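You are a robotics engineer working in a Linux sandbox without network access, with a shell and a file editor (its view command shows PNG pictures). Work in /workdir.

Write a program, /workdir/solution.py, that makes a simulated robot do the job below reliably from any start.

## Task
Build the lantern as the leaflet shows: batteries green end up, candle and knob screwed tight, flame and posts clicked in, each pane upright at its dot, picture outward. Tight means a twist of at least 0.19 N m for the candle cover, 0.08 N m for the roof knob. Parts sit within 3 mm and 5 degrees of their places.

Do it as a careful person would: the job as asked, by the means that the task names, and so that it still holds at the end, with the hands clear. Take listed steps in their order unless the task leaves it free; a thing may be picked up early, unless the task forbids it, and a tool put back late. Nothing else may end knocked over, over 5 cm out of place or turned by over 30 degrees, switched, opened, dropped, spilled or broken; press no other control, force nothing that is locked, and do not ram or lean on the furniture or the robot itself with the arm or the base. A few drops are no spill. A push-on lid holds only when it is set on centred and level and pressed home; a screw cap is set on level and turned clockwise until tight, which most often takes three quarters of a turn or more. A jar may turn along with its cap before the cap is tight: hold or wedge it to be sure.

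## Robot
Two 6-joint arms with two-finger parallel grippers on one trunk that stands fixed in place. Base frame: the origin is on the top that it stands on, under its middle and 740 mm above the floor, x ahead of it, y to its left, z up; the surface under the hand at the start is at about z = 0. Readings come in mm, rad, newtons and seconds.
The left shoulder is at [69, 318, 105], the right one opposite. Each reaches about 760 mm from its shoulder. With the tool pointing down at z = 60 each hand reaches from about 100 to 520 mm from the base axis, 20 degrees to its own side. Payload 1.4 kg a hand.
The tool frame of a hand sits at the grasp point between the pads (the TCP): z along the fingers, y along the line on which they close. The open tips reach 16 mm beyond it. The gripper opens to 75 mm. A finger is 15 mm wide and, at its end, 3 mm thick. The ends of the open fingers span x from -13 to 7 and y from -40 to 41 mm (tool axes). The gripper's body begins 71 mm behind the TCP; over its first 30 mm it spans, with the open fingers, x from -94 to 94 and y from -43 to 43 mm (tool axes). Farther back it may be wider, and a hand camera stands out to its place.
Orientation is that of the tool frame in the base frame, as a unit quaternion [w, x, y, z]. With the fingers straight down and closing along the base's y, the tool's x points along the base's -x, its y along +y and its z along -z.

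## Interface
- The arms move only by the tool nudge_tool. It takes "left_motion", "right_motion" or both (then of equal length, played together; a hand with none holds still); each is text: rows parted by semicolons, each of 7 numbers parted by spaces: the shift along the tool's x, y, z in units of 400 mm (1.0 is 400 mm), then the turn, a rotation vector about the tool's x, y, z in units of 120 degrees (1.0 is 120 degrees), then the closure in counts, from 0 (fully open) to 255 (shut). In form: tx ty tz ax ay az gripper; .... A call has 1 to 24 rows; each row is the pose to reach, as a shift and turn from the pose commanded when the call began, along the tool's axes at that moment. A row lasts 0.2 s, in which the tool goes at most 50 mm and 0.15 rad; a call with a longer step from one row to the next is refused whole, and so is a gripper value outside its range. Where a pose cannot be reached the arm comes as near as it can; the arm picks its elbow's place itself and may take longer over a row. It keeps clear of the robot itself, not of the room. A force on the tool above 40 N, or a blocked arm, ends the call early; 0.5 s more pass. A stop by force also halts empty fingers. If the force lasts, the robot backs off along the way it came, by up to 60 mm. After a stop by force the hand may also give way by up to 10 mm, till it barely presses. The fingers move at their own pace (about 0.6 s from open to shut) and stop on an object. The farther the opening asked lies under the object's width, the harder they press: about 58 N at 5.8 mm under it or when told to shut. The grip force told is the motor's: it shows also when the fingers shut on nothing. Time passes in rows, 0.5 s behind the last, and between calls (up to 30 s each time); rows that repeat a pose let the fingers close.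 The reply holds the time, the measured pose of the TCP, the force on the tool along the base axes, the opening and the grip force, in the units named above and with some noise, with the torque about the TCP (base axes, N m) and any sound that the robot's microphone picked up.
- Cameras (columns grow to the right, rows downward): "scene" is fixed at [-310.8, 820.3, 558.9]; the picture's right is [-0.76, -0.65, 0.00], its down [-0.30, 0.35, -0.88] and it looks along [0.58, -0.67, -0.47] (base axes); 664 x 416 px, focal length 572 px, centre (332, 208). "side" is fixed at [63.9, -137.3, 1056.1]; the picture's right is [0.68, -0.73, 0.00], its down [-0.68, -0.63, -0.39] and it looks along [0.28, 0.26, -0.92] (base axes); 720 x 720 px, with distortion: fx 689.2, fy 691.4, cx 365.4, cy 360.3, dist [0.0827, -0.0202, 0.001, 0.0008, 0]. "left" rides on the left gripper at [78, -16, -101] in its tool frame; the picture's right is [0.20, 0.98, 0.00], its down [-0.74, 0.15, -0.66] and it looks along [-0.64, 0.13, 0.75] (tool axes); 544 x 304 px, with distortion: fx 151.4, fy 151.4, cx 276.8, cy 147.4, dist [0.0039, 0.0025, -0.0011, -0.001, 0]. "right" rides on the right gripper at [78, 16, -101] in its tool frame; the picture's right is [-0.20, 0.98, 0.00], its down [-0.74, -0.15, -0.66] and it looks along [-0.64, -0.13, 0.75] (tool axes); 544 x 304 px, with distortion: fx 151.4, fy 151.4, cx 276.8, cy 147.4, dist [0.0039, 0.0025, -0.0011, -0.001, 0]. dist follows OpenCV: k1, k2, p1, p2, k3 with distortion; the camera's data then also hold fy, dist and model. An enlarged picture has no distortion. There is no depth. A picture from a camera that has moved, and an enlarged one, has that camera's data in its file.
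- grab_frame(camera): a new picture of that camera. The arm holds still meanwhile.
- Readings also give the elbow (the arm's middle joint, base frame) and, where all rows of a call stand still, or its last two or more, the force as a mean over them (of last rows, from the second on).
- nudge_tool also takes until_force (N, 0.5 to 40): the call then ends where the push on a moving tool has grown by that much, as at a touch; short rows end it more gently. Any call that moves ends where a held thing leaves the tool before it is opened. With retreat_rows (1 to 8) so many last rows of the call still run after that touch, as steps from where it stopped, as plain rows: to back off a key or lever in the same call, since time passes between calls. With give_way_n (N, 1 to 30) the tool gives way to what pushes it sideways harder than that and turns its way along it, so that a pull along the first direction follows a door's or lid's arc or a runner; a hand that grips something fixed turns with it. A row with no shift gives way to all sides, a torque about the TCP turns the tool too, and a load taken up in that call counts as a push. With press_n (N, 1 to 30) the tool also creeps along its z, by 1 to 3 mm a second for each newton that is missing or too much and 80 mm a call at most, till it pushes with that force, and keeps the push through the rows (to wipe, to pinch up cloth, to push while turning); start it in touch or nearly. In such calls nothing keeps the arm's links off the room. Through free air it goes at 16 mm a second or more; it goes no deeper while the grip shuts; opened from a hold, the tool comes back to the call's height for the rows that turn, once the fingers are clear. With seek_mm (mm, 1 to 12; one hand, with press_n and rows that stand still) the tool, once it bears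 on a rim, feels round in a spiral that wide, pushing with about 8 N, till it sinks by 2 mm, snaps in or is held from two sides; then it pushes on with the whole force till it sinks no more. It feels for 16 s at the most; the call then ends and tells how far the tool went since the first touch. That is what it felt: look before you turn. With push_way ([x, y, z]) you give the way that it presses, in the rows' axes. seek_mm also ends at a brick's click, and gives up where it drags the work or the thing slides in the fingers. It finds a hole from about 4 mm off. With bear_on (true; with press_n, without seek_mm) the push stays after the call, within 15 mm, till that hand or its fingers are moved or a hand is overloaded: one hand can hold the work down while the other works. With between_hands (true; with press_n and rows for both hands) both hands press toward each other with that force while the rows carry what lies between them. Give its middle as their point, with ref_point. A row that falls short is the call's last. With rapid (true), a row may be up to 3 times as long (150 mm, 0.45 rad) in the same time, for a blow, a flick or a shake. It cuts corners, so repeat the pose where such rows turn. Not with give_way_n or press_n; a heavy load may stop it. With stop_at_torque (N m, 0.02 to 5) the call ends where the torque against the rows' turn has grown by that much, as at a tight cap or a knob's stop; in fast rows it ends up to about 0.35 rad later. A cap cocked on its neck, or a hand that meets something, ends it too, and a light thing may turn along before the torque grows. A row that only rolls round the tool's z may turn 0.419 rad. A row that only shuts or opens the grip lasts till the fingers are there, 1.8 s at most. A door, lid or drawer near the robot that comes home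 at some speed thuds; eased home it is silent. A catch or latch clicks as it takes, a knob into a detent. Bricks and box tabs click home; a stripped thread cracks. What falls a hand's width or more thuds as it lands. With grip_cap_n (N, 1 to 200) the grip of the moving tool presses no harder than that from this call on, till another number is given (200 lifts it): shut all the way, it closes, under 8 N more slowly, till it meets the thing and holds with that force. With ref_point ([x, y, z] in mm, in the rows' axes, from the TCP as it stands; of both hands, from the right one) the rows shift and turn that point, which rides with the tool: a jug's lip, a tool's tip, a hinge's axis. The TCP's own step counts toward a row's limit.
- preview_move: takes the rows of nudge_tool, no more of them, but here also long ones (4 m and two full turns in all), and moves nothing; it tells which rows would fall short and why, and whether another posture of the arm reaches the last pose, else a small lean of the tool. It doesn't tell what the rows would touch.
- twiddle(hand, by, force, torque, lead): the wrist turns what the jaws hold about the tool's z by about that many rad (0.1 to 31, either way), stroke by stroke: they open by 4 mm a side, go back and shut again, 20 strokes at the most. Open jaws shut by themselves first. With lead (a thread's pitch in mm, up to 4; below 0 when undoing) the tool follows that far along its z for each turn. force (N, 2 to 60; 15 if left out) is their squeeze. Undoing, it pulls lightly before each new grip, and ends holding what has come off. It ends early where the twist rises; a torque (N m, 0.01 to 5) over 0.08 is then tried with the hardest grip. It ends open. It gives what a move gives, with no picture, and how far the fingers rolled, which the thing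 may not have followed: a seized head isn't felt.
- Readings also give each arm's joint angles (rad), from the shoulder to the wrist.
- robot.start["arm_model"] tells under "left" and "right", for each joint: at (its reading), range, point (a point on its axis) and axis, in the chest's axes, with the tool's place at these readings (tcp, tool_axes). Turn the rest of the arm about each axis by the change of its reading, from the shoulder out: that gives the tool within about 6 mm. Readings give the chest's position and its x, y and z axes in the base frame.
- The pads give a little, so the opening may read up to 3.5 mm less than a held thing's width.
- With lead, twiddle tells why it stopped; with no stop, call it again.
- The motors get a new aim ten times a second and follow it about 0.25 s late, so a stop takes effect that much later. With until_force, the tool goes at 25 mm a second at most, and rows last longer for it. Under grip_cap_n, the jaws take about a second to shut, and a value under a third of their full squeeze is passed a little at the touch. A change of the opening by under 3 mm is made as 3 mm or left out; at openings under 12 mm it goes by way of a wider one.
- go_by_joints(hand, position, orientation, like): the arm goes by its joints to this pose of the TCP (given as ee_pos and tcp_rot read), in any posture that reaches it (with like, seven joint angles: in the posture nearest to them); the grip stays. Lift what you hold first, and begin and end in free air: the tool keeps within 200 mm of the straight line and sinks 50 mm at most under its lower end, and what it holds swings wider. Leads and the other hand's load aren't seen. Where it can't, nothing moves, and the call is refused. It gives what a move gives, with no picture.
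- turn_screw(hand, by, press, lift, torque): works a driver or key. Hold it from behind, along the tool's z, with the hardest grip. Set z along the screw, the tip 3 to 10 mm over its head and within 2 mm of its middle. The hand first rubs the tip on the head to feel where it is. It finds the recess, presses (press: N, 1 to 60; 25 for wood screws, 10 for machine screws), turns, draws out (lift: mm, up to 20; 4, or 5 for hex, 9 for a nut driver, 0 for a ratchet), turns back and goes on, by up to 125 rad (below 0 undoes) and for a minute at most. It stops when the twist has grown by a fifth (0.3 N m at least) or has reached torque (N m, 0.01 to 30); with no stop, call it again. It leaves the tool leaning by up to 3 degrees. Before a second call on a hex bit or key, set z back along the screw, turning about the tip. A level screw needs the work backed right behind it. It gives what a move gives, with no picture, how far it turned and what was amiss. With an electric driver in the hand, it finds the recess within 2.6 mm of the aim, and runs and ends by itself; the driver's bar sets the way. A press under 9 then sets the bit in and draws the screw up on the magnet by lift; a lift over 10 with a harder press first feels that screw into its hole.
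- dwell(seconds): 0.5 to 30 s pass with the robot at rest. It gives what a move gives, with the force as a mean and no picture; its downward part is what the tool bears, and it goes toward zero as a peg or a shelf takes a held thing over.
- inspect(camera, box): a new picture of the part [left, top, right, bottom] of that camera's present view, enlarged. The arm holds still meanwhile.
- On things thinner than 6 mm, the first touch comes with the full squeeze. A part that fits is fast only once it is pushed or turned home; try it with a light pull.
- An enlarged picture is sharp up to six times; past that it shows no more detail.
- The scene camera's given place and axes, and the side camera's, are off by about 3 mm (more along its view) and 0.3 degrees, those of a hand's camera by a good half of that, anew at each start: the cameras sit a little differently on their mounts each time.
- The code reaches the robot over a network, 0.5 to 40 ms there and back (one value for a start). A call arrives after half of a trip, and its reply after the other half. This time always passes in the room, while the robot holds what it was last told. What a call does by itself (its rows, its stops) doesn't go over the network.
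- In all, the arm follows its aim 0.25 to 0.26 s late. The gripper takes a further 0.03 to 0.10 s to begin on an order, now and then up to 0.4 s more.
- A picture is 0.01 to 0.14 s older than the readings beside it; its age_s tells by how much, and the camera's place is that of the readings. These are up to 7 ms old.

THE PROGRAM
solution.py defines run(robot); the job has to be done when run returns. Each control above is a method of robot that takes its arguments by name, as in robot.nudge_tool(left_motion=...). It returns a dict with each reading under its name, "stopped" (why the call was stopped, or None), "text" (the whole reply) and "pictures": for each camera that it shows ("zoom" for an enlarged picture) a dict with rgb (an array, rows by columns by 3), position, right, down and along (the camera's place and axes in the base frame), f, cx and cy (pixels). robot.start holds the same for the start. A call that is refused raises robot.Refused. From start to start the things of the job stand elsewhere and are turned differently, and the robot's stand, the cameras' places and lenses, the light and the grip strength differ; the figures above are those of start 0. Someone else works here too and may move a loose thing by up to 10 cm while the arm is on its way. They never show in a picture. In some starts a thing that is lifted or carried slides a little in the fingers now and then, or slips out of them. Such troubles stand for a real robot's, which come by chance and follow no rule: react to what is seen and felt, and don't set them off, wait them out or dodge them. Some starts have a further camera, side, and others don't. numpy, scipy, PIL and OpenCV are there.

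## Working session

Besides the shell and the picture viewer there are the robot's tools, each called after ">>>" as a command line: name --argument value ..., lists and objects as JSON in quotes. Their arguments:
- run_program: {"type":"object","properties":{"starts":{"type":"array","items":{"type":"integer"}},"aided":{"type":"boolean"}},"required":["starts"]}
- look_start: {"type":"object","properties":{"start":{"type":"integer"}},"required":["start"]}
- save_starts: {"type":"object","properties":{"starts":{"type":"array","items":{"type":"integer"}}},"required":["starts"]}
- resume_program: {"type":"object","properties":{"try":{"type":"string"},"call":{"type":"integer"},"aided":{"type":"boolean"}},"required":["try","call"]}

Start 0 reads:
time_s: 0.0
left_ee_pos: [186.9, 623.5, 121.3]
left_tcp_rot: [-0.002, -0.002, 1.0, 0.004]
left_force: [0.3, 0.4, -0.2]
left_ft_torque: [-0.03, 0.02, 0.0]
left_width: 75.0
left_grip_force: 0.1
left_joint angles: [-1.082, 0.358, 0.0, 1.415, 1.361, 1.578, -1.079]
left_elbow: [113.0, 399.2, 352.0]
right_ee_pos: [398.0, -297.1, 120.1]
right_tcp_rot: [-0.015, -0.001, 1.0, 0.002]
right_force: [0.4, 0.8, 0.4]
right_ft_torque: [0.0, -0.01, 0.0]
right_width: 75.0
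right_grip_force: 0.1
right_joint angles: [0.007, 0.461, 0.0, 1.283, 1.428, 1.567, 0.005]
right_elbow: [197.2, -299.0, 342.1]
chest position: [0.0, 0.3, 105.0]
chest axes: [[1.0, 0.0, 0.0], [0.0, 1.0, 0.0], [0.0, 0.0, 1.0]]
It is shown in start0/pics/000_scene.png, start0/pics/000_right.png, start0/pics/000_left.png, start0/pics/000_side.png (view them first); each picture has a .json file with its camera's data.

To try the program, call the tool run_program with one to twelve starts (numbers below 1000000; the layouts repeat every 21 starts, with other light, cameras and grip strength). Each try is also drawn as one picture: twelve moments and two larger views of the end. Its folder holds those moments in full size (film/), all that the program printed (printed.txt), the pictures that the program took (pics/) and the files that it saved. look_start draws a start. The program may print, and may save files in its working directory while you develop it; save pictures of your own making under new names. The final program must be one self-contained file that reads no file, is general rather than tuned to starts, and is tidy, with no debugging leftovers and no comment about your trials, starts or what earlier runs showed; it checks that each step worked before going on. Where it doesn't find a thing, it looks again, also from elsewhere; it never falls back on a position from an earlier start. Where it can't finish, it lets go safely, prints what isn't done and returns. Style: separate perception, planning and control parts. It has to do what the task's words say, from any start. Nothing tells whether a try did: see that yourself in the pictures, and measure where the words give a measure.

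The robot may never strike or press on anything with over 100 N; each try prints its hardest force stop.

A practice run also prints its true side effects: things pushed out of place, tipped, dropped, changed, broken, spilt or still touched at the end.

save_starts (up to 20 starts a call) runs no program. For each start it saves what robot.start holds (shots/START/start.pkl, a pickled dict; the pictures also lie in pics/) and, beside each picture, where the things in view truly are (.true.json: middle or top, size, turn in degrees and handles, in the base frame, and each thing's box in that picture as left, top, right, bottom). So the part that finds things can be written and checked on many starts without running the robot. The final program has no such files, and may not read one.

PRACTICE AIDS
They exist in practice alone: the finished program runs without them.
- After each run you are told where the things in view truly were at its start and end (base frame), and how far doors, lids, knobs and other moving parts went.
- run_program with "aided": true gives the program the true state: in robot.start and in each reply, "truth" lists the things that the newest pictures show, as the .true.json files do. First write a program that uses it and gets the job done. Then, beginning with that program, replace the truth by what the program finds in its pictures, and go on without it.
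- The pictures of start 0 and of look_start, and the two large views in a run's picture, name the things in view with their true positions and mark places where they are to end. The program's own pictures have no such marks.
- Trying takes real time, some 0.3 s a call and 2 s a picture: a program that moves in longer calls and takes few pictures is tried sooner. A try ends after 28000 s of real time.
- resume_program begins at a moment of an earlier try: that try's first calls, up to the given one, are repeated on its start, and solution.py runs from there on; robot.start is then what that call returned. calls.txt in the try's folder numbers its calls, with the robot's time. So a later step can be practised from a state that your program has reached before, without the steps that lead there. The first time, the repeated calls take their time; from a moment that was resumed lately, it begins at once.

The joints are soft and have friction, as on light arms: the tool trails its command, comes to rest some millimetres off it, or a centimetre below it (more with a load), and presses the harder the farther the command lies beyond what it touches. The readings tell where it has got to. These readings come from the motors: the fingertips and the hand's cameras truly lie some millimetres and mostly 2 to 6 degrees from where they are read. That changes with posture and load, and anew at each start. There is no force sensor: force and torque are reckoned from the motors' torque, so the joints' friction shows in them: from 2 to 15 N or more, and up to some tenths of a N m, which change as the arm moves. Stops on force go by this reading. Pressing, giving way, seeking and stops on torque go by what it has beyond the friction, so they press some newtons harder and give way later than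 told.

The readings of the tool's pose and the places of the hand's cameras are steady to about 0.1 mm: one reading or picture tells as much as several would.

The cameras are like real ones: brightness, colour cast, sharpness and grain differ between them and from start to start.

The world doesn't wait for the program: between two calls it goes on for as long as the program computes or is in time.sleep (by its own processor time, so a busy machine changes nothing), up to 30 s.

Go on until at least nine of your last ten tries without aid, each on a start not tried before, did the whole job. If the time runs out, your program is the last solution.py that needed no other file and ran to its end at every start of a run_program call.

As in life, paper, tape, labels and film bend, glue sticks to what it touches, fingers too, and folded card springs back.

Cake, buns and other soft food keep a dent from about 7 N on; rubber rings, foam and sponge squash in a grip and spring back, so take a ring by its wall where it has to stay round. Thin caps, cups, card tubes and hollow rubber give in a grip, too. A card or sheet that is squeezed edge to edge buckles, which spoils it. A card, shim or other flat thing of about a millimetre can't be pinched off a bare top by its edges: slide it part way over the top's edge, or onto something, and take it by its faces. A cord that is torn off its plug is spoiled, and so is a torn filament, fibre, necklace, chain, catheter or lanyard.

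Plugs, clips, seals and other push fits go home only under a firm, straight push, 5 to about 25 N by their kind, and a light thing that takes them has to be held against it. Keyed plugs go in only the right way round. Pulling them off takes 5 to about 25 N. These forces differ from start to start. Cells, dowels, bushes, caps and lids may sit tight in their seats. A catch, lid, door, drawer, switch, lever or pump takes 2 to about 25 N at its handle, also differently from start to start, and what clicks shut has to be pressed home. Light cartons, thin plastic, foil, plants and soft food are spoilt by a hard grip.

```bash
cd /workdir; ls -laR . | head -100; nproc; free -g; python3 -c "import sys; print(sys.version)"; pip list 2>/dev/null
```

```text
.:
total 16
drwxr-xr-x  4 agent agent 4096 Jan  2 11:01 .
drwxr-xr-x 22 root  root  4096 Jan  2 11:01 ..
drwxr-xr-x  2 agent agent 4096 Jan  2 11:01 pics
drwxr-xr-x  3 agent agent 4096 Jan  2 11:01 start0

./pics:
total 8
drwxr-xr-x 2 agent agent 4096 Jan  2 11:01 .
drwxr-xr-x 4 agent agent 4096 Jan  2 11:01 ..

./start0:
total 12
drwxr-xr-x 3 agent agent 4096 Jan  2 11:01 .
drwxr-xr-x 4 agent agent 4096 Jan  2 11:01 ..
drwxr-xr-x 2 agent agent 4096 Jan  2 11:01 pics

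./start0/pics:
total 1652
drwxr-xr-x 2 agent agent   4096 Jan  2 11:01 .
drwxr-xr-x 3 agent agent   4096 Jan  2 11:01 ..
-rw-r--r-- 1 agent agent    272 Jan  1  1970 000_left.json
-rw-r--r-- 1 agent agent 271715 Jan  1  1970 000_left.png
-rw-r--r-- 1 agent agent    274 Jan  1  1970 000_right.json
-rw-r--r-- 1 agent agent 205099 Jan  1  1970 000_right.png
-rw-r--r-- 1 agent agent    196 Jan  1  1970 000_scene.json
-rw-r--r-- 1 agent agent 373402 Jan  1  1970 000_scene.png
-rw-r--r-- 1 agent agent    271 Jan  1  1970 000_side.json
-rw-r--r-- 1 agent agent 804400 Jan  1  1970 000_side.png
2
               total        used        free      shared  buff/cache   available
Mem:               3           0           3           0           0           3
Swap:              0           0           0
3.13.15 (main, Aug  5 2026, 12:25:43) [GCC 15.3.0]
```

View /workdir/start0/pics/000_scene.png

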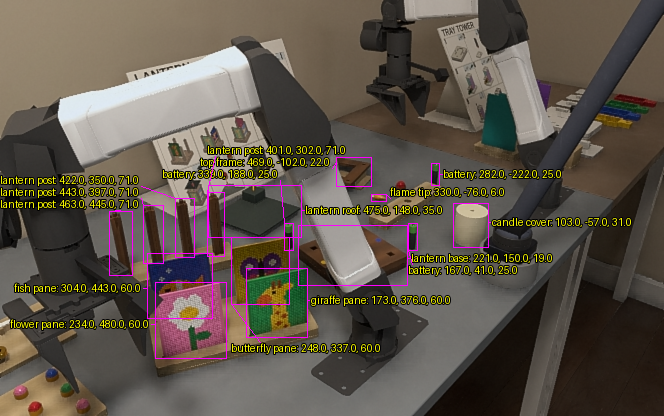

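View /workdir/start0/pics/000_side.png

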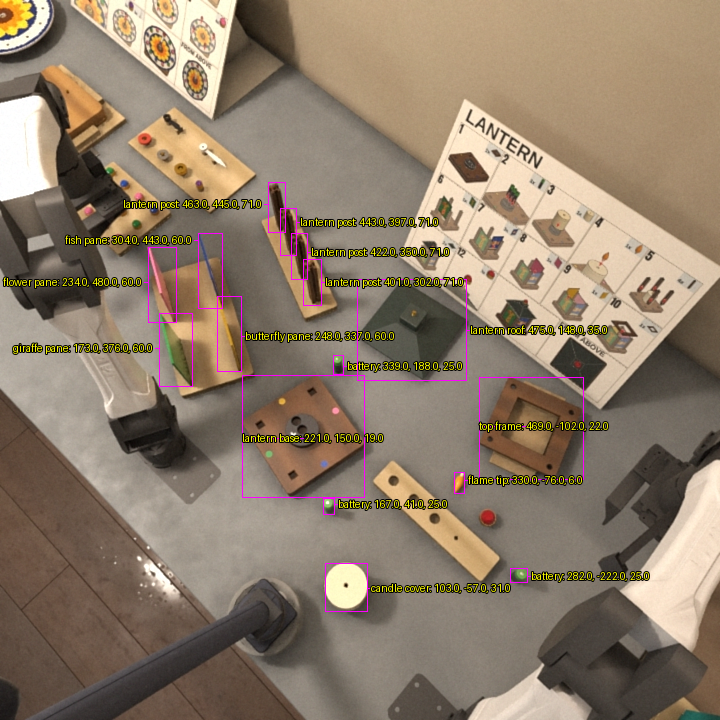

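View /workdir/start0/pics/000_left.png

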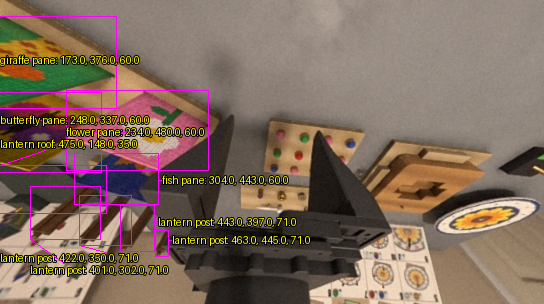

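View /workdir/start0/pics/000_right.png

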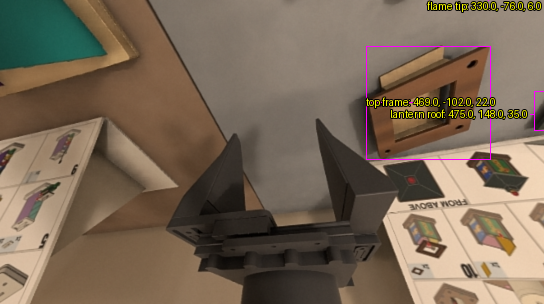

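>>> save_starts --starts '[0,1,2,3,4,5,6,7,8,9,10,11,12,13,14,15,16,17,18,19]'

```text
shots/0: start.pkl, pics/000_scene.true.json, pics/000_right.true.json, pics/000_left.true.json, pics/000_side.true.json
shots/1: start.pkl, pics/000_scene.true.json, pics/000_right.true.json, pics/000_left.true.json, pics/000_side.true.json
shots/2: start.pkl, pics/000_scene.true.json, pics/000_right.true.json, pics/000_left.true.json, pics/000_side.true.json
shots/3: start.pkl, pics/000_scene.true.json, pics/000_right.true.json, pics/000_left.true.json, pics/000_side.true.json
shots/4: start.pkl, pics/000_scene.true.json, pics/000_right.true.json, pics/000_left.true.json, pics/000_side.true.json
shots/5: start.pkl, pics/000_scene.true.json, pics/000_right.true.json, pics/000_left.true.json, pics/000_side.true.json
shots/6: start.pkl, pics/000_scene.true.json, pics/000_right.true.json, pics/000_left.true.json, pics/000_side.true.json
shots/7: start.pkl, pics/000_scene.true.json, pics/000_right.true.json, pics/000_left.true.json, pics/000_side.true.json
shots/8: start.pkl, pics/000_scene.true.json, pics/000_right.true.json, pics/000_left.true.json, pics/000_side.true.json
shots/9: start.pkl, pics/000_scene.true.json, pics/000_right.true.json, pics/000_left.true.json, pics/000_side.true.json
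shots/10: start.pkl, pics/000_scene.true.json, pics/000_right.true.json, pics/000_left.true.json, pics/000_side.true.json
shots/11: start.pkl, pics/000_scene.true.json, pics/000_right.true.json, pics/000_left.true.json, pics/000_side.true.json
shots/12: start.pkl, pics/000_scene.true.json, pics/000_right.true.json, pics/000_left.true.json, pics/000_side.true.json
shots/13: start.pkl, pics/000_scene.true.json, pics/000_right.true.json, pics/000_left.true.json, pics/000_side.true.json
shots/14: start.pkl, pics/000_scene.true.json, pics/000_right.true.json, pics/000_left.true.json, pics/000_side.true.json
shots/15: start.pkl, pics/000_scene.true.json, pics/000_right.true.json, pics/000_left.true.json, pics/000_side.true.json
shots/16: start.pkl, pics/000_scene.true.json, pics/000_right.true.json, pics/000_left.true.json, pics/000_side.true.json
shots/17: start.pkl, pics/000_scene.true.json, pics/000_right.true.json, pics/000_left.true.json, pics/000_side.true.json
shots/18: start.pkl, pics/000_scene.true.json, pics/000_right.true.json, pics/000_left.true.json, pics/000_side.true.json
shots/19: start.pkl, pics/000_scene.true.json, pics/000_right.true.json, pics/000_left.true.json, pics/000_side.true.json
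```

```bash
cd /workdir; for f in start0/pics/*.json; do echo $f; cat $f; echo; done; python3 -c "
import numpy, scipy, cv2, PIL
print(numpy.__version__, scipy.__version__, cv2.__version__, PIL.__version__)"; python3 -c "import matplotlib" ; python3 -c "import torch"; python3 -c "import sklearn"; python3 -c "import numba"; which gcc g++ cc; df -h /workdir /tmp
```

```text
start0/pics/000_left.json
{"position": [109.6, 606.6, 222.6], "right": [-0.206, 0.9786, 0.0079], "down": [0.7404, 0.1506, 0.6551], "along": [0.6399, 0.1409, -0.7554], "f": 151.4, "cx": 276.8, "cy": 147.4, "fy": 151.4, "dist": [0.0039, 0.0025, -0.0011, -0.001, 0], "model": "radial", "age_s": 0.026}
start0/pics/000_right.json
{"position": [323.1, -280.3, 224.1], "right": [0.2021, 0.9793, -0.0036], "down": [0.7573, -0.1539, 0.6346], "along": [0.621, -0.131, -0.7727], "f": 151.4, "cx": 276.8, "cy": 147.4, "fy": 151.4, "dist": [0.0039, 0.0025, -0.0011, -0.001, 0], "model": "radial", "age_s": 0.048}
start0/pics/000_scene.json
{"position": [-310.8, 820.3, 558.9], "right": [-0.7565, -0.654, 0.0], "down": [-0.3046, 0.3524, -0.8849], "along": [0.5787, -0.6695, -0.4658], "f": 571.5, "cx": 332.0, "cy": 208.0, "age_s": 0.091}
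start0/pics/000_side.json
{"position": [63.9, -137.3, 1056.1], "right": [0.6814, -0.7319, 0.0], "down": [-0.675, -0.6284, -0.3866], "along": [0.283, 0.2635, -0.9222], "f": 689.2, "cx": 365.4, "cy": 360.3, "fy": 691.4, "dist": [0.0827, -0.0202, 0.001, 0.0008, 0], "model": "radial", "age_s": 0.063}
2.3.5 1.16.1 4.12.0 12.3.0
Filesystem      Size  Used Avail Use% Mounted on
/dev/vda        252G  1.5G   80G   2% /
/dev/vda        252G  1.5G   80G   2% /Traceback (most recent call last):
  File "<string>", line 1, in <module>
    import matplotlib
ModuleNotFoundError: No module named 'matplotlib'
Traceback (most recent call last):
  File "<string>", line 1, in <module>
    import torch
ModuleNotFoundError: No module named 'torch'
Traceback (most recent call last):
  File "<string>", line 1, in <module>
    import sklearn
ModuleNotFoundError: No module named 'sklearn'
Traceback (most recent call last):
  File "<string>", line 1, in <module>
    import numba
ModuleNotFoundError: No module named 'numba'
which: no gcc in (/usr/local/sbin:/usr/local/bin:/usr/sbin:/usr/bin:/sbin:/bin)
which: no g++ in (/usr/local/sbin:/usr/local/bin:/usr/sbin:/usr/bin:/sbin:/bin)
which: no cc in (/usr/local/sbin:/usr/local/bin:/usr/sbin:/usr/bin:/sbin:/bin)
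```

```bash
cd /workdir; ls -la shots/0 shots/0/pics; cat shots/0/pics/000_side.true.json; echo; python3 -c "
import pickle
s=pickle.load(open('shots/0/start.pkl','rb'))
for k,v in s.items():
    if k=='pictures':
        for c,p in v.items():
            print(c,{a:(b.shape if hasattr(b,'shape') and a=='rgb' else b) for a,b in p.items()})
    else: print(k,repr(v))
"
```

```text
shots/0:
total 3316
drwxr-xr-x  3 agent agent    4096 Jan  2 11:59 .
drwxr-xr-x 22 agent agent    4096 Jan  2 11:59 ..
drwxr-xr-x  2 agent agent    4096 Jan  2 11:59 pics
-rw-r--r--  1 agent agent 3381458 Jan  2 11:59 start.pkl

shots/0/pics:
total 1676
drwxr-xr-x 2 agent agent   4096 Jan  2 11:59 .
drwxr-xr-x 3 agent agent   4096 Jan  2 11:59 ..
-rw-r--r-- 1 agent agent    272 Jan  1  1970 000_left.json
-rw-r--r-- 1 agent agent 275445 Jan  1  1970 000_left.png
-rw-r--r-- 1 agent agent   2495 Jan  1  1970 000_left.true.json
-rw-r--r-- 1 agent agent    274 Jan  1  1970 000_right.json
-rw-r--r-- 1 agent agent 208569 Jan  1  1970 000_right.png
-rw-r--r-- 1 agent agent   2326 Jan  1  1970 000_right.true.json
-rw-r--r-- 1 agent agent    196 Jan  1  1970 000_scene.json
-rw-r--r-- 1 agent agent 367840 Jan  1  1970 000_scene.png
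-rw-r--r-- 1 agent agent   2705 Jan  1  1970 000_scene.true.json
-rw-r--r-- 1 agent agent    271 Jan  1  1970 000_side.json
-rw-r--r-- 1 agent agent 818832 Jan  1  1970 000_side.png
-rw-r--r-- 1 agent agent   2705 Jan  1  1970 000_side.true.json
{"time_s": 0.0, "things": [{"name": "lantern base", "centre": [221.0, 150.0, 19.0], "size": [140.0, 140.0, 38.0], "yaw": -102.0, "tilt": 0, "foot_top_z": [0.0, 38.0], "box": [242, 375, 364, 497]}, {"name": "battery", "centre": [282.0, -222.0, 25.0], "size": [14.0, 14.0, 50.0], "yaw": -90.0, "tilt": 0, "foot_top_z": [0.0, 51.0], "box": [510, 568, 527, 582]}, {"name": "battery", "centre": [339.0, 188.0, 25.0], "size": [14.0, 14.0, 50.0], "yaw": -105.0, "tilt": 0, "foot_top_z": [0.0, 51.0], "box": [333, 355, 343, 374]}, {"name": "battery", "centre": [167.0, 41.0, 25.0], "size": [14.0, 14.0, 50.0], "yaw": -52.0, "tilt": 0, "foot_top_z": [0.0, 51.0], "box": [323, 498, 334, 514]}, {"name": "giraffe pane", "centre": [173.0, 376.0, 60.0], "size": [86.0, 3.0, 109.0], "yaw": -118.0, "tilt": 2, "foot_top_z": [5.0, 114.0], "box": [159, 313, 192, 386]}, {"name": "fish pane", "centre": [304.0, 443.0, 60.0], "size": [86.0, 3.0, 109.0], "yaw": -118.0, "tilt": 2, "foot_top_z": [5.0, 114.0], "box": [198, 233, 222, 308]}, {"name": "flower pane", "centre": [234.0, 480.0, 60.0], "size": [86.0, 3.0, 109.0], "yaw": -118.0, "tilt": 3, "foot_top_z": [5.0, 114.0], "box": [148, 247, 176, 322]}, {"name": "butterfly pane", "centre": [248.0, 337.0, 60.0], "size": [86.0, 3.0, 109.0], "yaw": -118.0, "tilt": 2, "foot_top_z": [5.0, 114.0], "box": [217, 296, 241, 371]}, {"name": "top frame", "centre": [469.0, -102.0, 22.0], "size": [122.0, 122.0, 8.0], "yaw": -74.0, "tilt": 0, "foot_top_z": [18.0, 26.0], "box": [479, 377, 583, 479]}, {"name": "lantern roof", "centre":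 [475.0, 148.0, 35.0], "size": [132.0, 132.0, 70.0], "yaw": -83.0, "tilt": 0, "foot_top_z": [0.0, 70.0], "box": [357, 279, 466, 380]}, {"name": "candle cover", "centre": [103.0, -57.0, 31.0], "size": [58.0, 58.0, 62.0], "yaw": -174.0, "tilt": 0, "foot_top_z": [0.0, 62.0], "box": [325, 563, 367, 611]}, {"name": "flame tip", "centre": [330.0, -76.0, 6.0], "size": [13.0, 13.0, 34.0], "yaw": 18.0, "tilt": 89, "foot_top_z": [0.0, 13.0], "box": [454, 472, 464, 493]}, {"name": "lantern post", "centre": [463.0, 445.0, 71.0], "size": [16.0, 16.0, 128.0], "yaw": -114.0, "tilt": 0, "foot_top_z": [7.0, 136.0], "box": [268, 182, 285, 232]}, {"name": "lantern post", "centre": [443.0, 397.0, 71.0], "size": [16.0, 16.0, 128.0], "yaw": -114.0, "tilt": 0, "foot_top_z": [7.0, 136.0], "box": [280, 208, 296, 255]}, {"name": "lantern post", "centre": [422.0, 350.0, 71.0], "size": [16.0, 16.0, 128.0], "yaw": -114.0, "tilt": 0, "foot_top_z": [7.0, 136.0], "box": [291, 233, 307, 279]}, {"name": "lantern post", "centre": [401.0, 302.0, 71.0], "size": [16.0, 16.0, 128.0], "yaw": -114.0, "tilt": 0, "foot_top_z": [7.0, 136.0], "box": [303, 259, 321, 305]}]}
stopped None
text 'time_s: 0.0\nleft_ee_pos: [186.9, 623.5, 121.3]\nleft_tcp_rot: [-0.002, -0.002, 1.0, 0.004]\nleft_force: [0.3, 0.4, -0.2]\nleft_ft_torque: [-0.03, 0.02, 0.0]\nleft_width: 75.0\nleft_grip_force: 0.1\nleft_joint angles: [-1.082, 0.358, 0.0, 1.415, 1.361, 1.578, -1.079]\nleft_elbow: [113.0, 399.2, 352.0]\nright_ee_pos: [398.0, -297.1, 120.1]\nright_tcp_rot: [-0.015, -0.001, 1.0, 0.002]\nright_force: [0.4, 0.8, 0.4]\nright_ft_torque: [0.0, -0.01, 0.0]\nright_width: 75.0\nright_grip_force: 0.1\nright_joint angles: [0.007, 0.461, 0.0, 1.283, 1.428, 1.567, 0.005]\nright_elbow: [197.2, -299.0, 342.1]\nchest position: [0.0, 0.3, 105.0]\nchest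 axes: [[1.0, 0.0, 0.0], [0.0, 1.0, 0.0], [0.0, 0.0, 1.0]]'
time_s 0.0
left_ee_pos [186.9, 623.5, 121.3]
left_tcp_rot [-0.002, -0.002, 1.0, 0.004]
left_force [0.3, 0.4, -0.2]
left_ft_torque [-0.03, 0.02, 0.0]
left_width 75.0
left_grip_force 0.1
left_joint angles [-1.082, 0.358, 0.0, 1.415, 1.361, 1.578, -1.079]
left_elbow [113.0, 399.2, 352.0]
right_ee_pos [398.0, -297.1, 120.1]
right_tcp_rot [-0.015, -0.001, 1.0, 0.002]
right_force [0.4, 0.8, 0.4]
right_ft_torque [0.0, -0.01, 0.0]
right_width 75.0
right_grip_force 0.1
right_joint angles [0.007, 0.461, 0.0, 1.283, 1.428, 1.567, 0.005]
right_elbow [197.2, -299.0, 342.1]
chest position [0.0, 0.3, 105.0]
chest axes [[1.0, 0.0, 0.0], [0.0, 1.0, 0.0], [0.0, 0.0, 1.0]]
scene {'position': array([-310.8,  820.3,  558.9]), 'right': array([-0.7565, -0.654 ,  0.    ]), 'down': array([-0.3046,  0.3524, -0.8849]), 'along': array([ 0.5787, -0.6695, -0.4658]), 'f': 571.5, 'cx': 332.0, 'cy': 208.0, 'age_s': 0.091, 'rgb': (416, 664, 3)}
right {'position': array([ 323.1, -280.3,  224.1]), 'right': array([ 0.2021,  0.9793, -0.0036]), 'down': array([ 0.7573, -0.1539,  0.6346]), 'along': array([ 0.621 , -0.131 , -0.7727]), 'f': 151.4, 'cx': 276.8, 'cy': 147.4, 'fy': 151.4, 'dist': array([ 0.0039,  0.0025, -0.0011, -0.001 ,  0.    ]), 'model': 'radial', 'age_s': 0.048, 'rgb': (304, 544, 3)}
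left {'position': array([109.6, 606.6, 222.6]), 'right': array([-0.206 ,  0.9786,  0.0079]), 'down': array([0.7404, 0.1506, 0.6551]), 'along': array([ 0.6399,  0.1409, -0.7554]), 'f': 151.4, 'cx': 276.8, 'cy': 147.4, 'fy': 151.4, 'dist': array([ 0.0039,  0.0025, -0.0011, -0.001 ,  0.    ]), 'model': 'radial', 'age_s': 0.026, 'rgb': (304, 544, 3)}
side {'position': array([  63.9, -137.3, 1056.1]), 'right': array([ 0.6814, -0.7319,  0.    ]), 'down': array([-0.675 , -0.6284, -0.3866]), 'along': array([ 0.283 ,  0.2635, -0.9222]), 'f': 689.2, 'cx': 365.4, 'cy': 360.3, 'fy': 691.4, 'dist': array([ 0.0827, -0.0202,  0.001 ,  0.0008,  0.    ]), 'model': 'radial', 'age_s': 0.063, 'rgb': (720, 720, 3)}
arm_model {'left': {'at': [-1.08176, 0.35849, 0.0, 1.41564, 1.36188, 1.57813, -1.07792], 'range': [[-2.58309, 3.01942], [-1.53589, 2.05949], [0.0, 0.0], [0.03491, 3.05433], [-1.53589, 1.53589], [0.03491, 3.10669], [-2.05949, 2.05949]], 'point': [[60.0, 300.0, -40.9], [69.4, 317.6, 0.0], [69.4, 317.6, 0.0], [112.9, 399.4, 247.3], [231.3, 621.9, 256.5], [250.1, 657.2, 182.8], [231.4, 622.6, 147.3]], 'axis': [[0.0, 0.0, -1.0], [-0.8828, 0.4697, 0.0], [0.0, 0.0, 0.0], [-0.8828, 0.4697, 0.0], [-0.8828, 0.4697, 0.0], [0.4697, 0.8828, 0.0055], [0.0039, -0.0083, 1.0]], 'slides': [False, False, False, False, False, False, False], 'tcp': [186.9, 623.5, 16.4], 'tool_axes': [[-1.0, -0.0039, 0.0038], [-0.0039, 1.0, 0.0083], [-0.0039, 0.0083, -1.0]]}, 'right': {'at': [0.00646, 0.46024, 0.0, 1.28212, 1.42855, 1.56731, 0.00524], 'range': [[-2.58309, 3.01942], [-1.53589, 2.05949], [0.0, 0.0], [0.03491, 3.05433], [-1.53589, 1.53589], [0.03491, 3.10669], [-2.05949, 2.05949]], 'point': [[60.0, -300.0, -40.9], [80.0, -299.8, 0.0], [80.0, -299.8, 0.0], [197.2, -299.1, 236.6], [448.9, -297.5, 253.9], [486.2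, -297.2, 178.7], [445.7, -297.4, 144.6]], 'axis': [[0.0, 0.0, 1.0], [-0.0065, 1.0, 0.0], [0.0, 0.0, 0.0], [-0.0065, 1.0, 0.0], [-0.0065, 1.0, 0.0], [-0.9996, -0.0065, 0.0292], [-0.0293, 0.0034, -0.9996]], 'slides': [False, False, False, False, False, False, False], 'tcp': [397.9, -297.0, 15.0], 'tool_axes': [[-0.9996, -0.0013, 0.0292], [-0.0012, 1.0, 0.0034], [-0.0293, 0.0034, -0.9996]]}}
```

>>> save_starts --starts '[20,21,22,23,24,25,26,27,28,29,30,31,32,33,34,35,36,37,38,39]'

```text
shots/20: start.pkl, pics/000_scene.true.json, pics/000_right.true.json, pics/000_left.true.json, pics/000_side.true.json
shots/21: start.pkl, pics/000_scene.true.json, pics/000_right.true.json, pics/000_left.true.json, pics/000_side.true.json
shots/22: start.pkl, pics/000_scene.true.json, pics/000_right.true.json, pics/000_left.true.json, pics/000_side.true.json
shots/23: start.pkl, pics/000_scene.true.json, pics/000_right.true.json, pics/000_left.true.json, pics/000_side.true.json
shots/24: start.pkl, pics/000_scene.true.json, pics/000_right.true.json, pics/000_left.true.json, pics/000_side.true.json
shots/25: start.pkl, pics/000_scene.true.json, pics/000_right.true.json, pics/000_left.true.json, pics/000_side.true.json
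shots/26: start.pkl, pics/000_scene.true.json, pics/000_right.true.json, pics/000_left.true.json, pics/000_side.true.json
shots/27: start.pkl, pics/000_scene.true.json, pics/000_right.true.json, pics/000_left.true.json, pics/000_side.true.json
shots/28: start.pkl, pics/000_scene.true.json, pics/000_right.true.json, pics/000_left.true.json, pics/000_side.true.json
shots/29: start.pkl, pics/000_scene.true.json, pics/000_right.true.json, pics/000_left.true.json, pics/000_side.true.json
shots/30: start.pkl, pics/000_scene.true.json, pics/000_right.true.json, pics/000_left.true.json, pics/000_side.true.json
shots/31: start.pkl, pics/000_scene.true.json, pics/000_right.true.json, pics/000_left.true.json, pics/000_side.true.json
shots/32: start.pkl, pics/000_scene.true.json, pics/000_right.true.json, pics/000_left.true.json, pics/000_side.true.json
shots/33: start.pkl, pics/000_scene.true.json, pics/000_right.true.json, pics/000_left.true.json, pics/000_side.true.json
shots/34: start.pkl, pics/000_scene.true.json, pics/000_right.true.json, pics/000_left.true.json, pics/000_side.true.json
shots/35: start.pkl, pics/000_scene.true.json, pics/000_right.true.json, pics/000_left.true.json, pics/000_side.true.json
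shots/36: start.pkl, pics/000_scene.true.json, pics/000_right.true.json, pics/000_left.true.json, pics/000_side.true.json
shots/37: start.pkl, pics/000_scene.true.json, pics/000_right.true.json, pics/000_left.true.json, pics/000_side.true.json
shots/38: start.pkl, pics/000_scene.true.json, pics/000_right.true.json, pics/000_left.true.json, pics/000_side.true.json
start 39: the simulator could not run this start; take another
```

```bash
cd /workdir; mkdir -p dev view; cat > dev/sheet.py <<'E'
import sys,cv2,numpy as np
def sheet(imgs,cols,out,labels=None,scale=1.0):
    ims=[]
    for i,im in enumerate(imgs):
        if isinstance(im,str): im=cv2.imread(im)
        if im is None: continue
        if scale!=1: im=cv2.resize(im,None,fx=scale,fy=scale,interpolation=cv2.INTER_CUBIC if scale>1 else cv2.INTER_AREA)
        im=im.copy()
        if labels: cv2.putText(im,str(labels[i]),(5,20),0,0.6,(0,255,255),2)
        ims.append(im)
    h=max(i.shape[0] for i in ims); w=max(i.shape[1] for i in ims)
    rows=(len(ims)+cols-1)//cols
    S=np.zeros((rows*h,cols*w,3),np.uint8)
    for k,im in enumerate(ims):
        S[k//cols*h:k//cols*h+im.shape[0],k%cols*w:k%cols*w+im.shape[1]]=im
    cv2.imwrite(out,S)
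if __name__=='__main__':
    sheet(sys.argv[4:],int(sys.argv[2]),sys.argv[1],[s[-22:] for s in sys.argv[4:]],float(sys.argv[3]))
E
python3 - <<'E'
import sys; sys.path.insert(0,'dev')
from sheet import *
import pickle,json
for g in range(0,21,9):
    r=list(range(g,min(g+9,21)))
    sheet([f'shots/{i}/pics/000_scene.png' for i in r],3,f'view/scene{g}.png',r)
    sheet([f'shots/{i}/pics/000_side.png' for i in r],3,f'view/side{g}.png',r,0.9)
for i in range(39):
    s=pickle.load(open(f'shots/{i}/start.pkl','rb'))
    print(i,{c:(p['rgb'].shape[:2],p['position'].round().tolist(),p['f']) for c,p in s['pictures'].items() if c in('scene','side')}, s['pictures']['left']['f'],s['pictures']['left']['rgb'].shape,s['left_ee_pos'],s['right_ee_pos'],s['chest position'])
E
```

```text
0 {'scene': ((416, 664), [-311.0, 820.0, 559.0], 571.5), 'side': ((720, 720), [64.0, -137.0, 1056.0], 689.2)} 151.4 (304, 544, 3) [186.9, 623.5, 121.3] [398.0, -297.1, 120.1] [0.0, 0.3, 105.0]
1 {'scene': ((416, 664), [142.0, 1002.0, 396.0], 571.5), 'side': ((720, 720), [-294.0, -403.0, 711.0], 959.9)} 151.4 (304, 544, 3) [303.7, 297.0, 142.8] [397.9, -297.1, 119.3] [0.1, -0.0, 105.0]
2 {'scene': ((416, 664), [320.0, 1065.0, 543.0], 571.5), 'side': ((720, 720), [-18.0, -323.0, 952.0], 747.2)} 151.4 (304, 544, 3) [187.1, 627.0, 124.1] [397.6, -296.9, 119.9] [-0.0, 0.0, 105.0]
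3 {'scene': ((416, 664), [-177.0, -596.0, 549.0], 523.3), 'side': ((720, 720), [-195.0, -440.0, 1240.0], 937.1)} 151.4 (304, 544, 3) [188.7, 626.1, 104.7] [397.6, -296.8, 121.3] [0.1, -0.1, 105.1]
4 {'scene': ((416, 664), [-289.0, -833.0, 484.0], 567.1), 'side': ((720, 720), [-24.0, -177.0, 1465.0], 849.5)} 151.4 (304, 544, 3) [397.5, 296.8, 104.4] [397.5, -297.4, 121.2] [0.0, -0.1, 105.1]
5 {'scene': ((416, 664), [-293.0, -457.0, 530.0], 571.5), 'side': ((720, 720), [2.0, -515.0, 1229.0], 962.0)} 151.4 (304, 544, 3) [187.8, 627.0, 115.0] [397.3, -296.9, 119.0] [0.1, -0.0, 104.9]
6 {'scene': ((416, 664), [358.0, 1018.0, 322.0], 571.5), 'side': ((720, 720), [160.0, 700.0, 864.0], 770.4)} 151.4 (304, 544, 3) [159.7, 541.3, 127.7] [394.9, -296.8, 121.2] [-0.1, -0.1, 105.0]
7 {'scene': ((416, 664), [388.0, 1017.0, 414.0], 571.5), 'side': ((720, 720), [-150.0, -303.0, 906.0], 669.8)} 151.4 (304, 544, 3) [159.3, 540.7, 124.9] [399.6, -296.8, 127.0] [-0.0, 0.0, 105.1]
8 {'scene': ((416, 664), [-439.0, -1177.0, 405.0], 571.5), 'side': ((720, 720), [515.0, -785.0, 827.0], 659.7)} 151.4 (304, 544, 3) [396.9, 296.9, 113.5] [398.1, -297.3, 120.1] [0.2, -0.0, 104.9]
9 {'scene': ((416, 664), [7.0, -1353.0, 616.0], 571.5), 'side': ((720, 720), [-130.0, 361.0, 872.0], 662.5)} 151.4 (304, 544, 3) [396.6, 296.9, 113.2] [397.7, -297.3, 120.1] [-0.2, -0.1, 105.1]
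10 {'scene': ((416, 664), [-334.0, -679.0, 414.0], 571.5), 'side': ((720, 720), [-83.0, -180.0, 1000.0], 781.3)} 151.4 (304, 544, 3) [396.7, 296.8, 113.9] [397.5, -297.5, 120.7] [0.0, -0.0, 105.0]
11 {'scene': ((416, 664), [257.0, -720.0, 456.0], 506.1), 'side': ((720, 720), [-304.0, -692.0, 897.0], 962.0)} 151.4 (304, 544, 3) [213.4, 615.0, 110.7] [397.6, -296.7, 120.1] [0.1, -0.1, 105.0]
12 {'scene': ((416, 664), [-311.0, -1033.0, 474.0], 571.5), 'side': ((720, 720), [-110.0, -355.0, 943.0], 763.4)} 151.4 (304, 544, 3) [159.4, 541.0, 128.1] [394.9, -297.1, 121.5] [0.1, 0.1, 104.9]
13 {'scene': ((416, 664), [-306.0, -516.0, 498.0], 550.0), 'side': ((720, 720), [-471.0, -893.0, 1278.0], 962.0)} 151.4 (304, 544, 3) [187.5, 624.4, 122.9] [397.5, -297.3, 125.0] [0.1, 0.3, 105.0]
14 {'scene': ((416, 664), [551.0, 887.0, 566.0], 528.5), 'side': ((720, 720), [-274.0, -514.0, 717.0], 576.8)} 151.4 (304, 544, 3) [159.6, 537.3, 137.8] [397.2, -297.4, 120.9] [-0.1, -0.0, 105.0]
15 {'scene': ((416, 664), [-47.0, -1240.0, 496.0], 571.5), 'side': ((720, 720), [-65.0, 335.0, 921.0], 824.3)} 151.4 (304, 544, 3) [399.0, 297.2, 118.1] [397.8, -296.9, 120.1] [-0.2, 0.0, 104.9]
16 {'scene': ((416, 664), [326.0, 1053.0, 514.0], 571.5), 'side': ((720, 720), [-204.0, -491.0, 669.0], 735.8)} 151.4 (304, 544, 3) [187.0, 626.3, 124.6] [397.1, -297.2, 120.5] [-0.0, 0.0, 105.0]
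17 {'scene': ((416, 664), [25.0, -1372.0, 510.0], 571.5), 'side': ((720, 720), [598.0, 369.0, 920.0], 826.0)} 151.4 (304, 544, 3) [397.4, 297.0, 123.5] [398.1, -296.8, 124.3] [0.2, 0.0, 105.1]
18 {'scene': ((416, 664), [-591.0, -692.0, 688.0], 571.5), 'side': ((720, 720), [-364.0, -841.0, 1409.0], 962.0)} 151.4 (304, 544, 3) [162.5, 539.6, 131.8] [398.0, -296.7, 121.4] [-0.1, 0.1, 105.1]
19 {'scene': ((416, 664), [-178.0, -754.0, 443.0], 571.5), 'side': ((720, 720), [-494.0, -792.0, 1438.0], 962.0)} 151.4 (304, 544, 3) [398.3, 296.6, 120.9] [397.6, -296.4, 114.6] [0.1, 0.1, 104.9]
20 {'scene': ((416, 664), [-262.0, -953.0, 524.0], 571.5), 'side': ((720, 720), [-499.0, 969.0, 1434.0], 962.0)} 151.4 (304, 544, 3) [187.4, 628.5, 101.8] [397.5, -296.8, 119.0] [-0.1, -0.1, 105.0]
21 {'scene': ((416, 664), [535.0, 1023.0, 407.0], 571.5), 'side': ((720, 720), [-109.0, -490.0, 1239.0], 962.0)} 151.4 (304, 544, 3) [186.4, 622.4, 123.0] [397.8, -297.1, 120.1] [-0.1, -0.1, 105.1]
22 {'scene': ((416, 664), [-554.0, -786.0, 520.0], 571.5), 'side': ((720, 720), [-45.0, -459.0, 828.0], 680.0)} 151.4 (304, 544, 3) [159.6, 536.2, 114.3] [397.9, -296.9, 119.2] [-0.0, 0.0, 105.3]
23 {'scene': ((416, 664), [477.0, 1094.0, 375.0], 571.5), 'side': ((720, 720), [-130.0, -454.0, 785.0], 807.2)} 151.4 (304, 544, 3) [187.5, 624.1, 117.5] [397.7, -296.8, 119.9] [-0.1, 0.1, 104.8]
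24 {'scene': ((416, 664), [-299.0, -587.0, 354.0], 571.5), 'side': ((720, 720), [-72.0, -309.0, 936.0], 672.7)} 151.4 (304, 544, 3) [187.5, 625.8, 102.2] [397.3, -296.9, 121.5] [0.1, 0.0, 104.9]
25 {'scene': ((416, 664), [-409.0, -734.0, 476.0], 571.5), 'side': ((720, 720), [-218.0, -115.0, 1412.0], 954.3)} 151.4 (304, 544, 3) [397.2, 296.8, 104.3] [397.4, -297.4, 121.3] [0.0, -0.0, 105.0]
26 {'scene': ((416, 664), [-282.0, -520.0, 406.0], 571.5), 'side': ((720, 720), [-58.0, -629.0, 1123.0], 962.0)} 151.4 (304, 544, 3) [187.8, 627.0, 114.9] [397.3, -296.8, 118.9] [-0.0, 0.0, 104.9]
27 {'scene': ((416, 664), [223.0, -729.0, 470.0], 500.7), 'side': ((720, 720), [-285.0, -675.0, 941.0], 962.0)} 151.4 (304, 544, 3) [159.7, 541.4, 127.6] [394.8, -296.8, 121.1] [0.0, -0.1, 105.1]
28 {'scene': ((416, 664), [509.0, 1004.0, 352.0], 571.5), 'side': ((720, 720), [-22.0, -388.0, 910.0], 692.7)} 151.4 (304, 544, 3) [159.7, 541.0, 124.7] [399.6, -296.9, 127.1] [-0.1, 0.2, 105.1]
29 {'scene': ((416, 664), [13.0, -986.0, 464.0], 571.5), 'side': ((720, 720), [82.0, -364.0, 1084.0], 694.5)} 151.4 (304, 544, 3) [397.0, 297.1, 113.2] [398.2, -297.0, 120.2] [-0.1, 0.2, 104.9]
30 {'scene': ((416, 664), [-21.0, -1045.0, 354.0], 571.5), 'side': ((720, 720), [-143.0, 323.0, 892.0], 680.1)} 151.4 (304, 544, 3) [396.7, 296.9, 113.4] [397.6, -297.1, 120.1] [-0.0, -0.2, 105.3]
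31 {'scene': ((416, 664), [-541.0, -874.0, 663.0], 571.5), 'side': ((720, 720), [-38.0, -365.0, 1345.0], 962.0)} 151.4 (304, 544, 3) [396.9, 297.0, 114.0] [397.5, -297.6, 120.8] [0.0, -0.1, 104.9]
32 {'scene': ((416, 664), [-244.0, -514.0, 475.0], 566.0), 'side': ((720, 720), [-363.0, 981.0, 1461.0], 962.0)} 151.4 (304, 544, 3) [211.3, 614.2, 108.1] [397.6, -296.8, 120.1] [0.0, -0.0, 105.0]
33 {'scene': ((416, 664), [-332.0, -637.0, 332.0], 571.5), 'side': ((720, 720), [584.0, 841.0, 723.0], 834.6)} 151.4 (304, 544, 3) [159.3, 540.9, 128.4] [394.7, -296.9, 121.5] [-0.0, -0.0, 105.0]
34 {'scene': ((416, 664), [-316.0, -507.0, 501.0], 549.3), 'side': ((720, 720), [-246.0, -565.0, 1117.0], 962.0)} 151.4 (304, 544, 3) [187.9, 625.9, 123.6] [397.7, -297.2, 124.7] [-0.0, 0.0, 104.9]
35 {'scene': ((416, 664), [-188.0, -712.0, 425.0], 537.2), 'side': ((720, 720), [-145.0, -380.0, 933.0], 717.3)} 151.4 (304, 544, 3) [188.8, 625.7, 113.4] [397.0, -297.2, 120.8] [-0.0, 0.1, 104.8]
36 {'scene': ((416, 664), [112.0, -950.0, 316.0], 571.5), 'side': ((720, 720), [-246.0, -866.0, 1537.0], 962.0)} 151.4 (304, 544, 3) [399.1, 297.2, 118.1] [397.4, -297.0, 120.1] [0.0, -0.0, 104.9]
37 {'scene': ((416, 664), [365.0, 1069.0, 458.0], 571.5), 'side': ((720, 720), [-55.0, -336.0, 914.0], 683.4)} 151.4 (304, 544, 3) [187.1, 626.0, 124.6] [397.1, -297.1, 120.4] [0.1, 0.1, 105.1]
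38 {'scene': ((416, 664), [270.0, -1074.0, 383.0], 544.4), 'side': ((720, 720), [-192.0, 431.0, 742.0], 674.3)} 151.4 (304, 544, 3) [397.1, 297.1, 123.4] [397.7, -296.7, 124.4] [-0.1, 0.1, 104.9]
```

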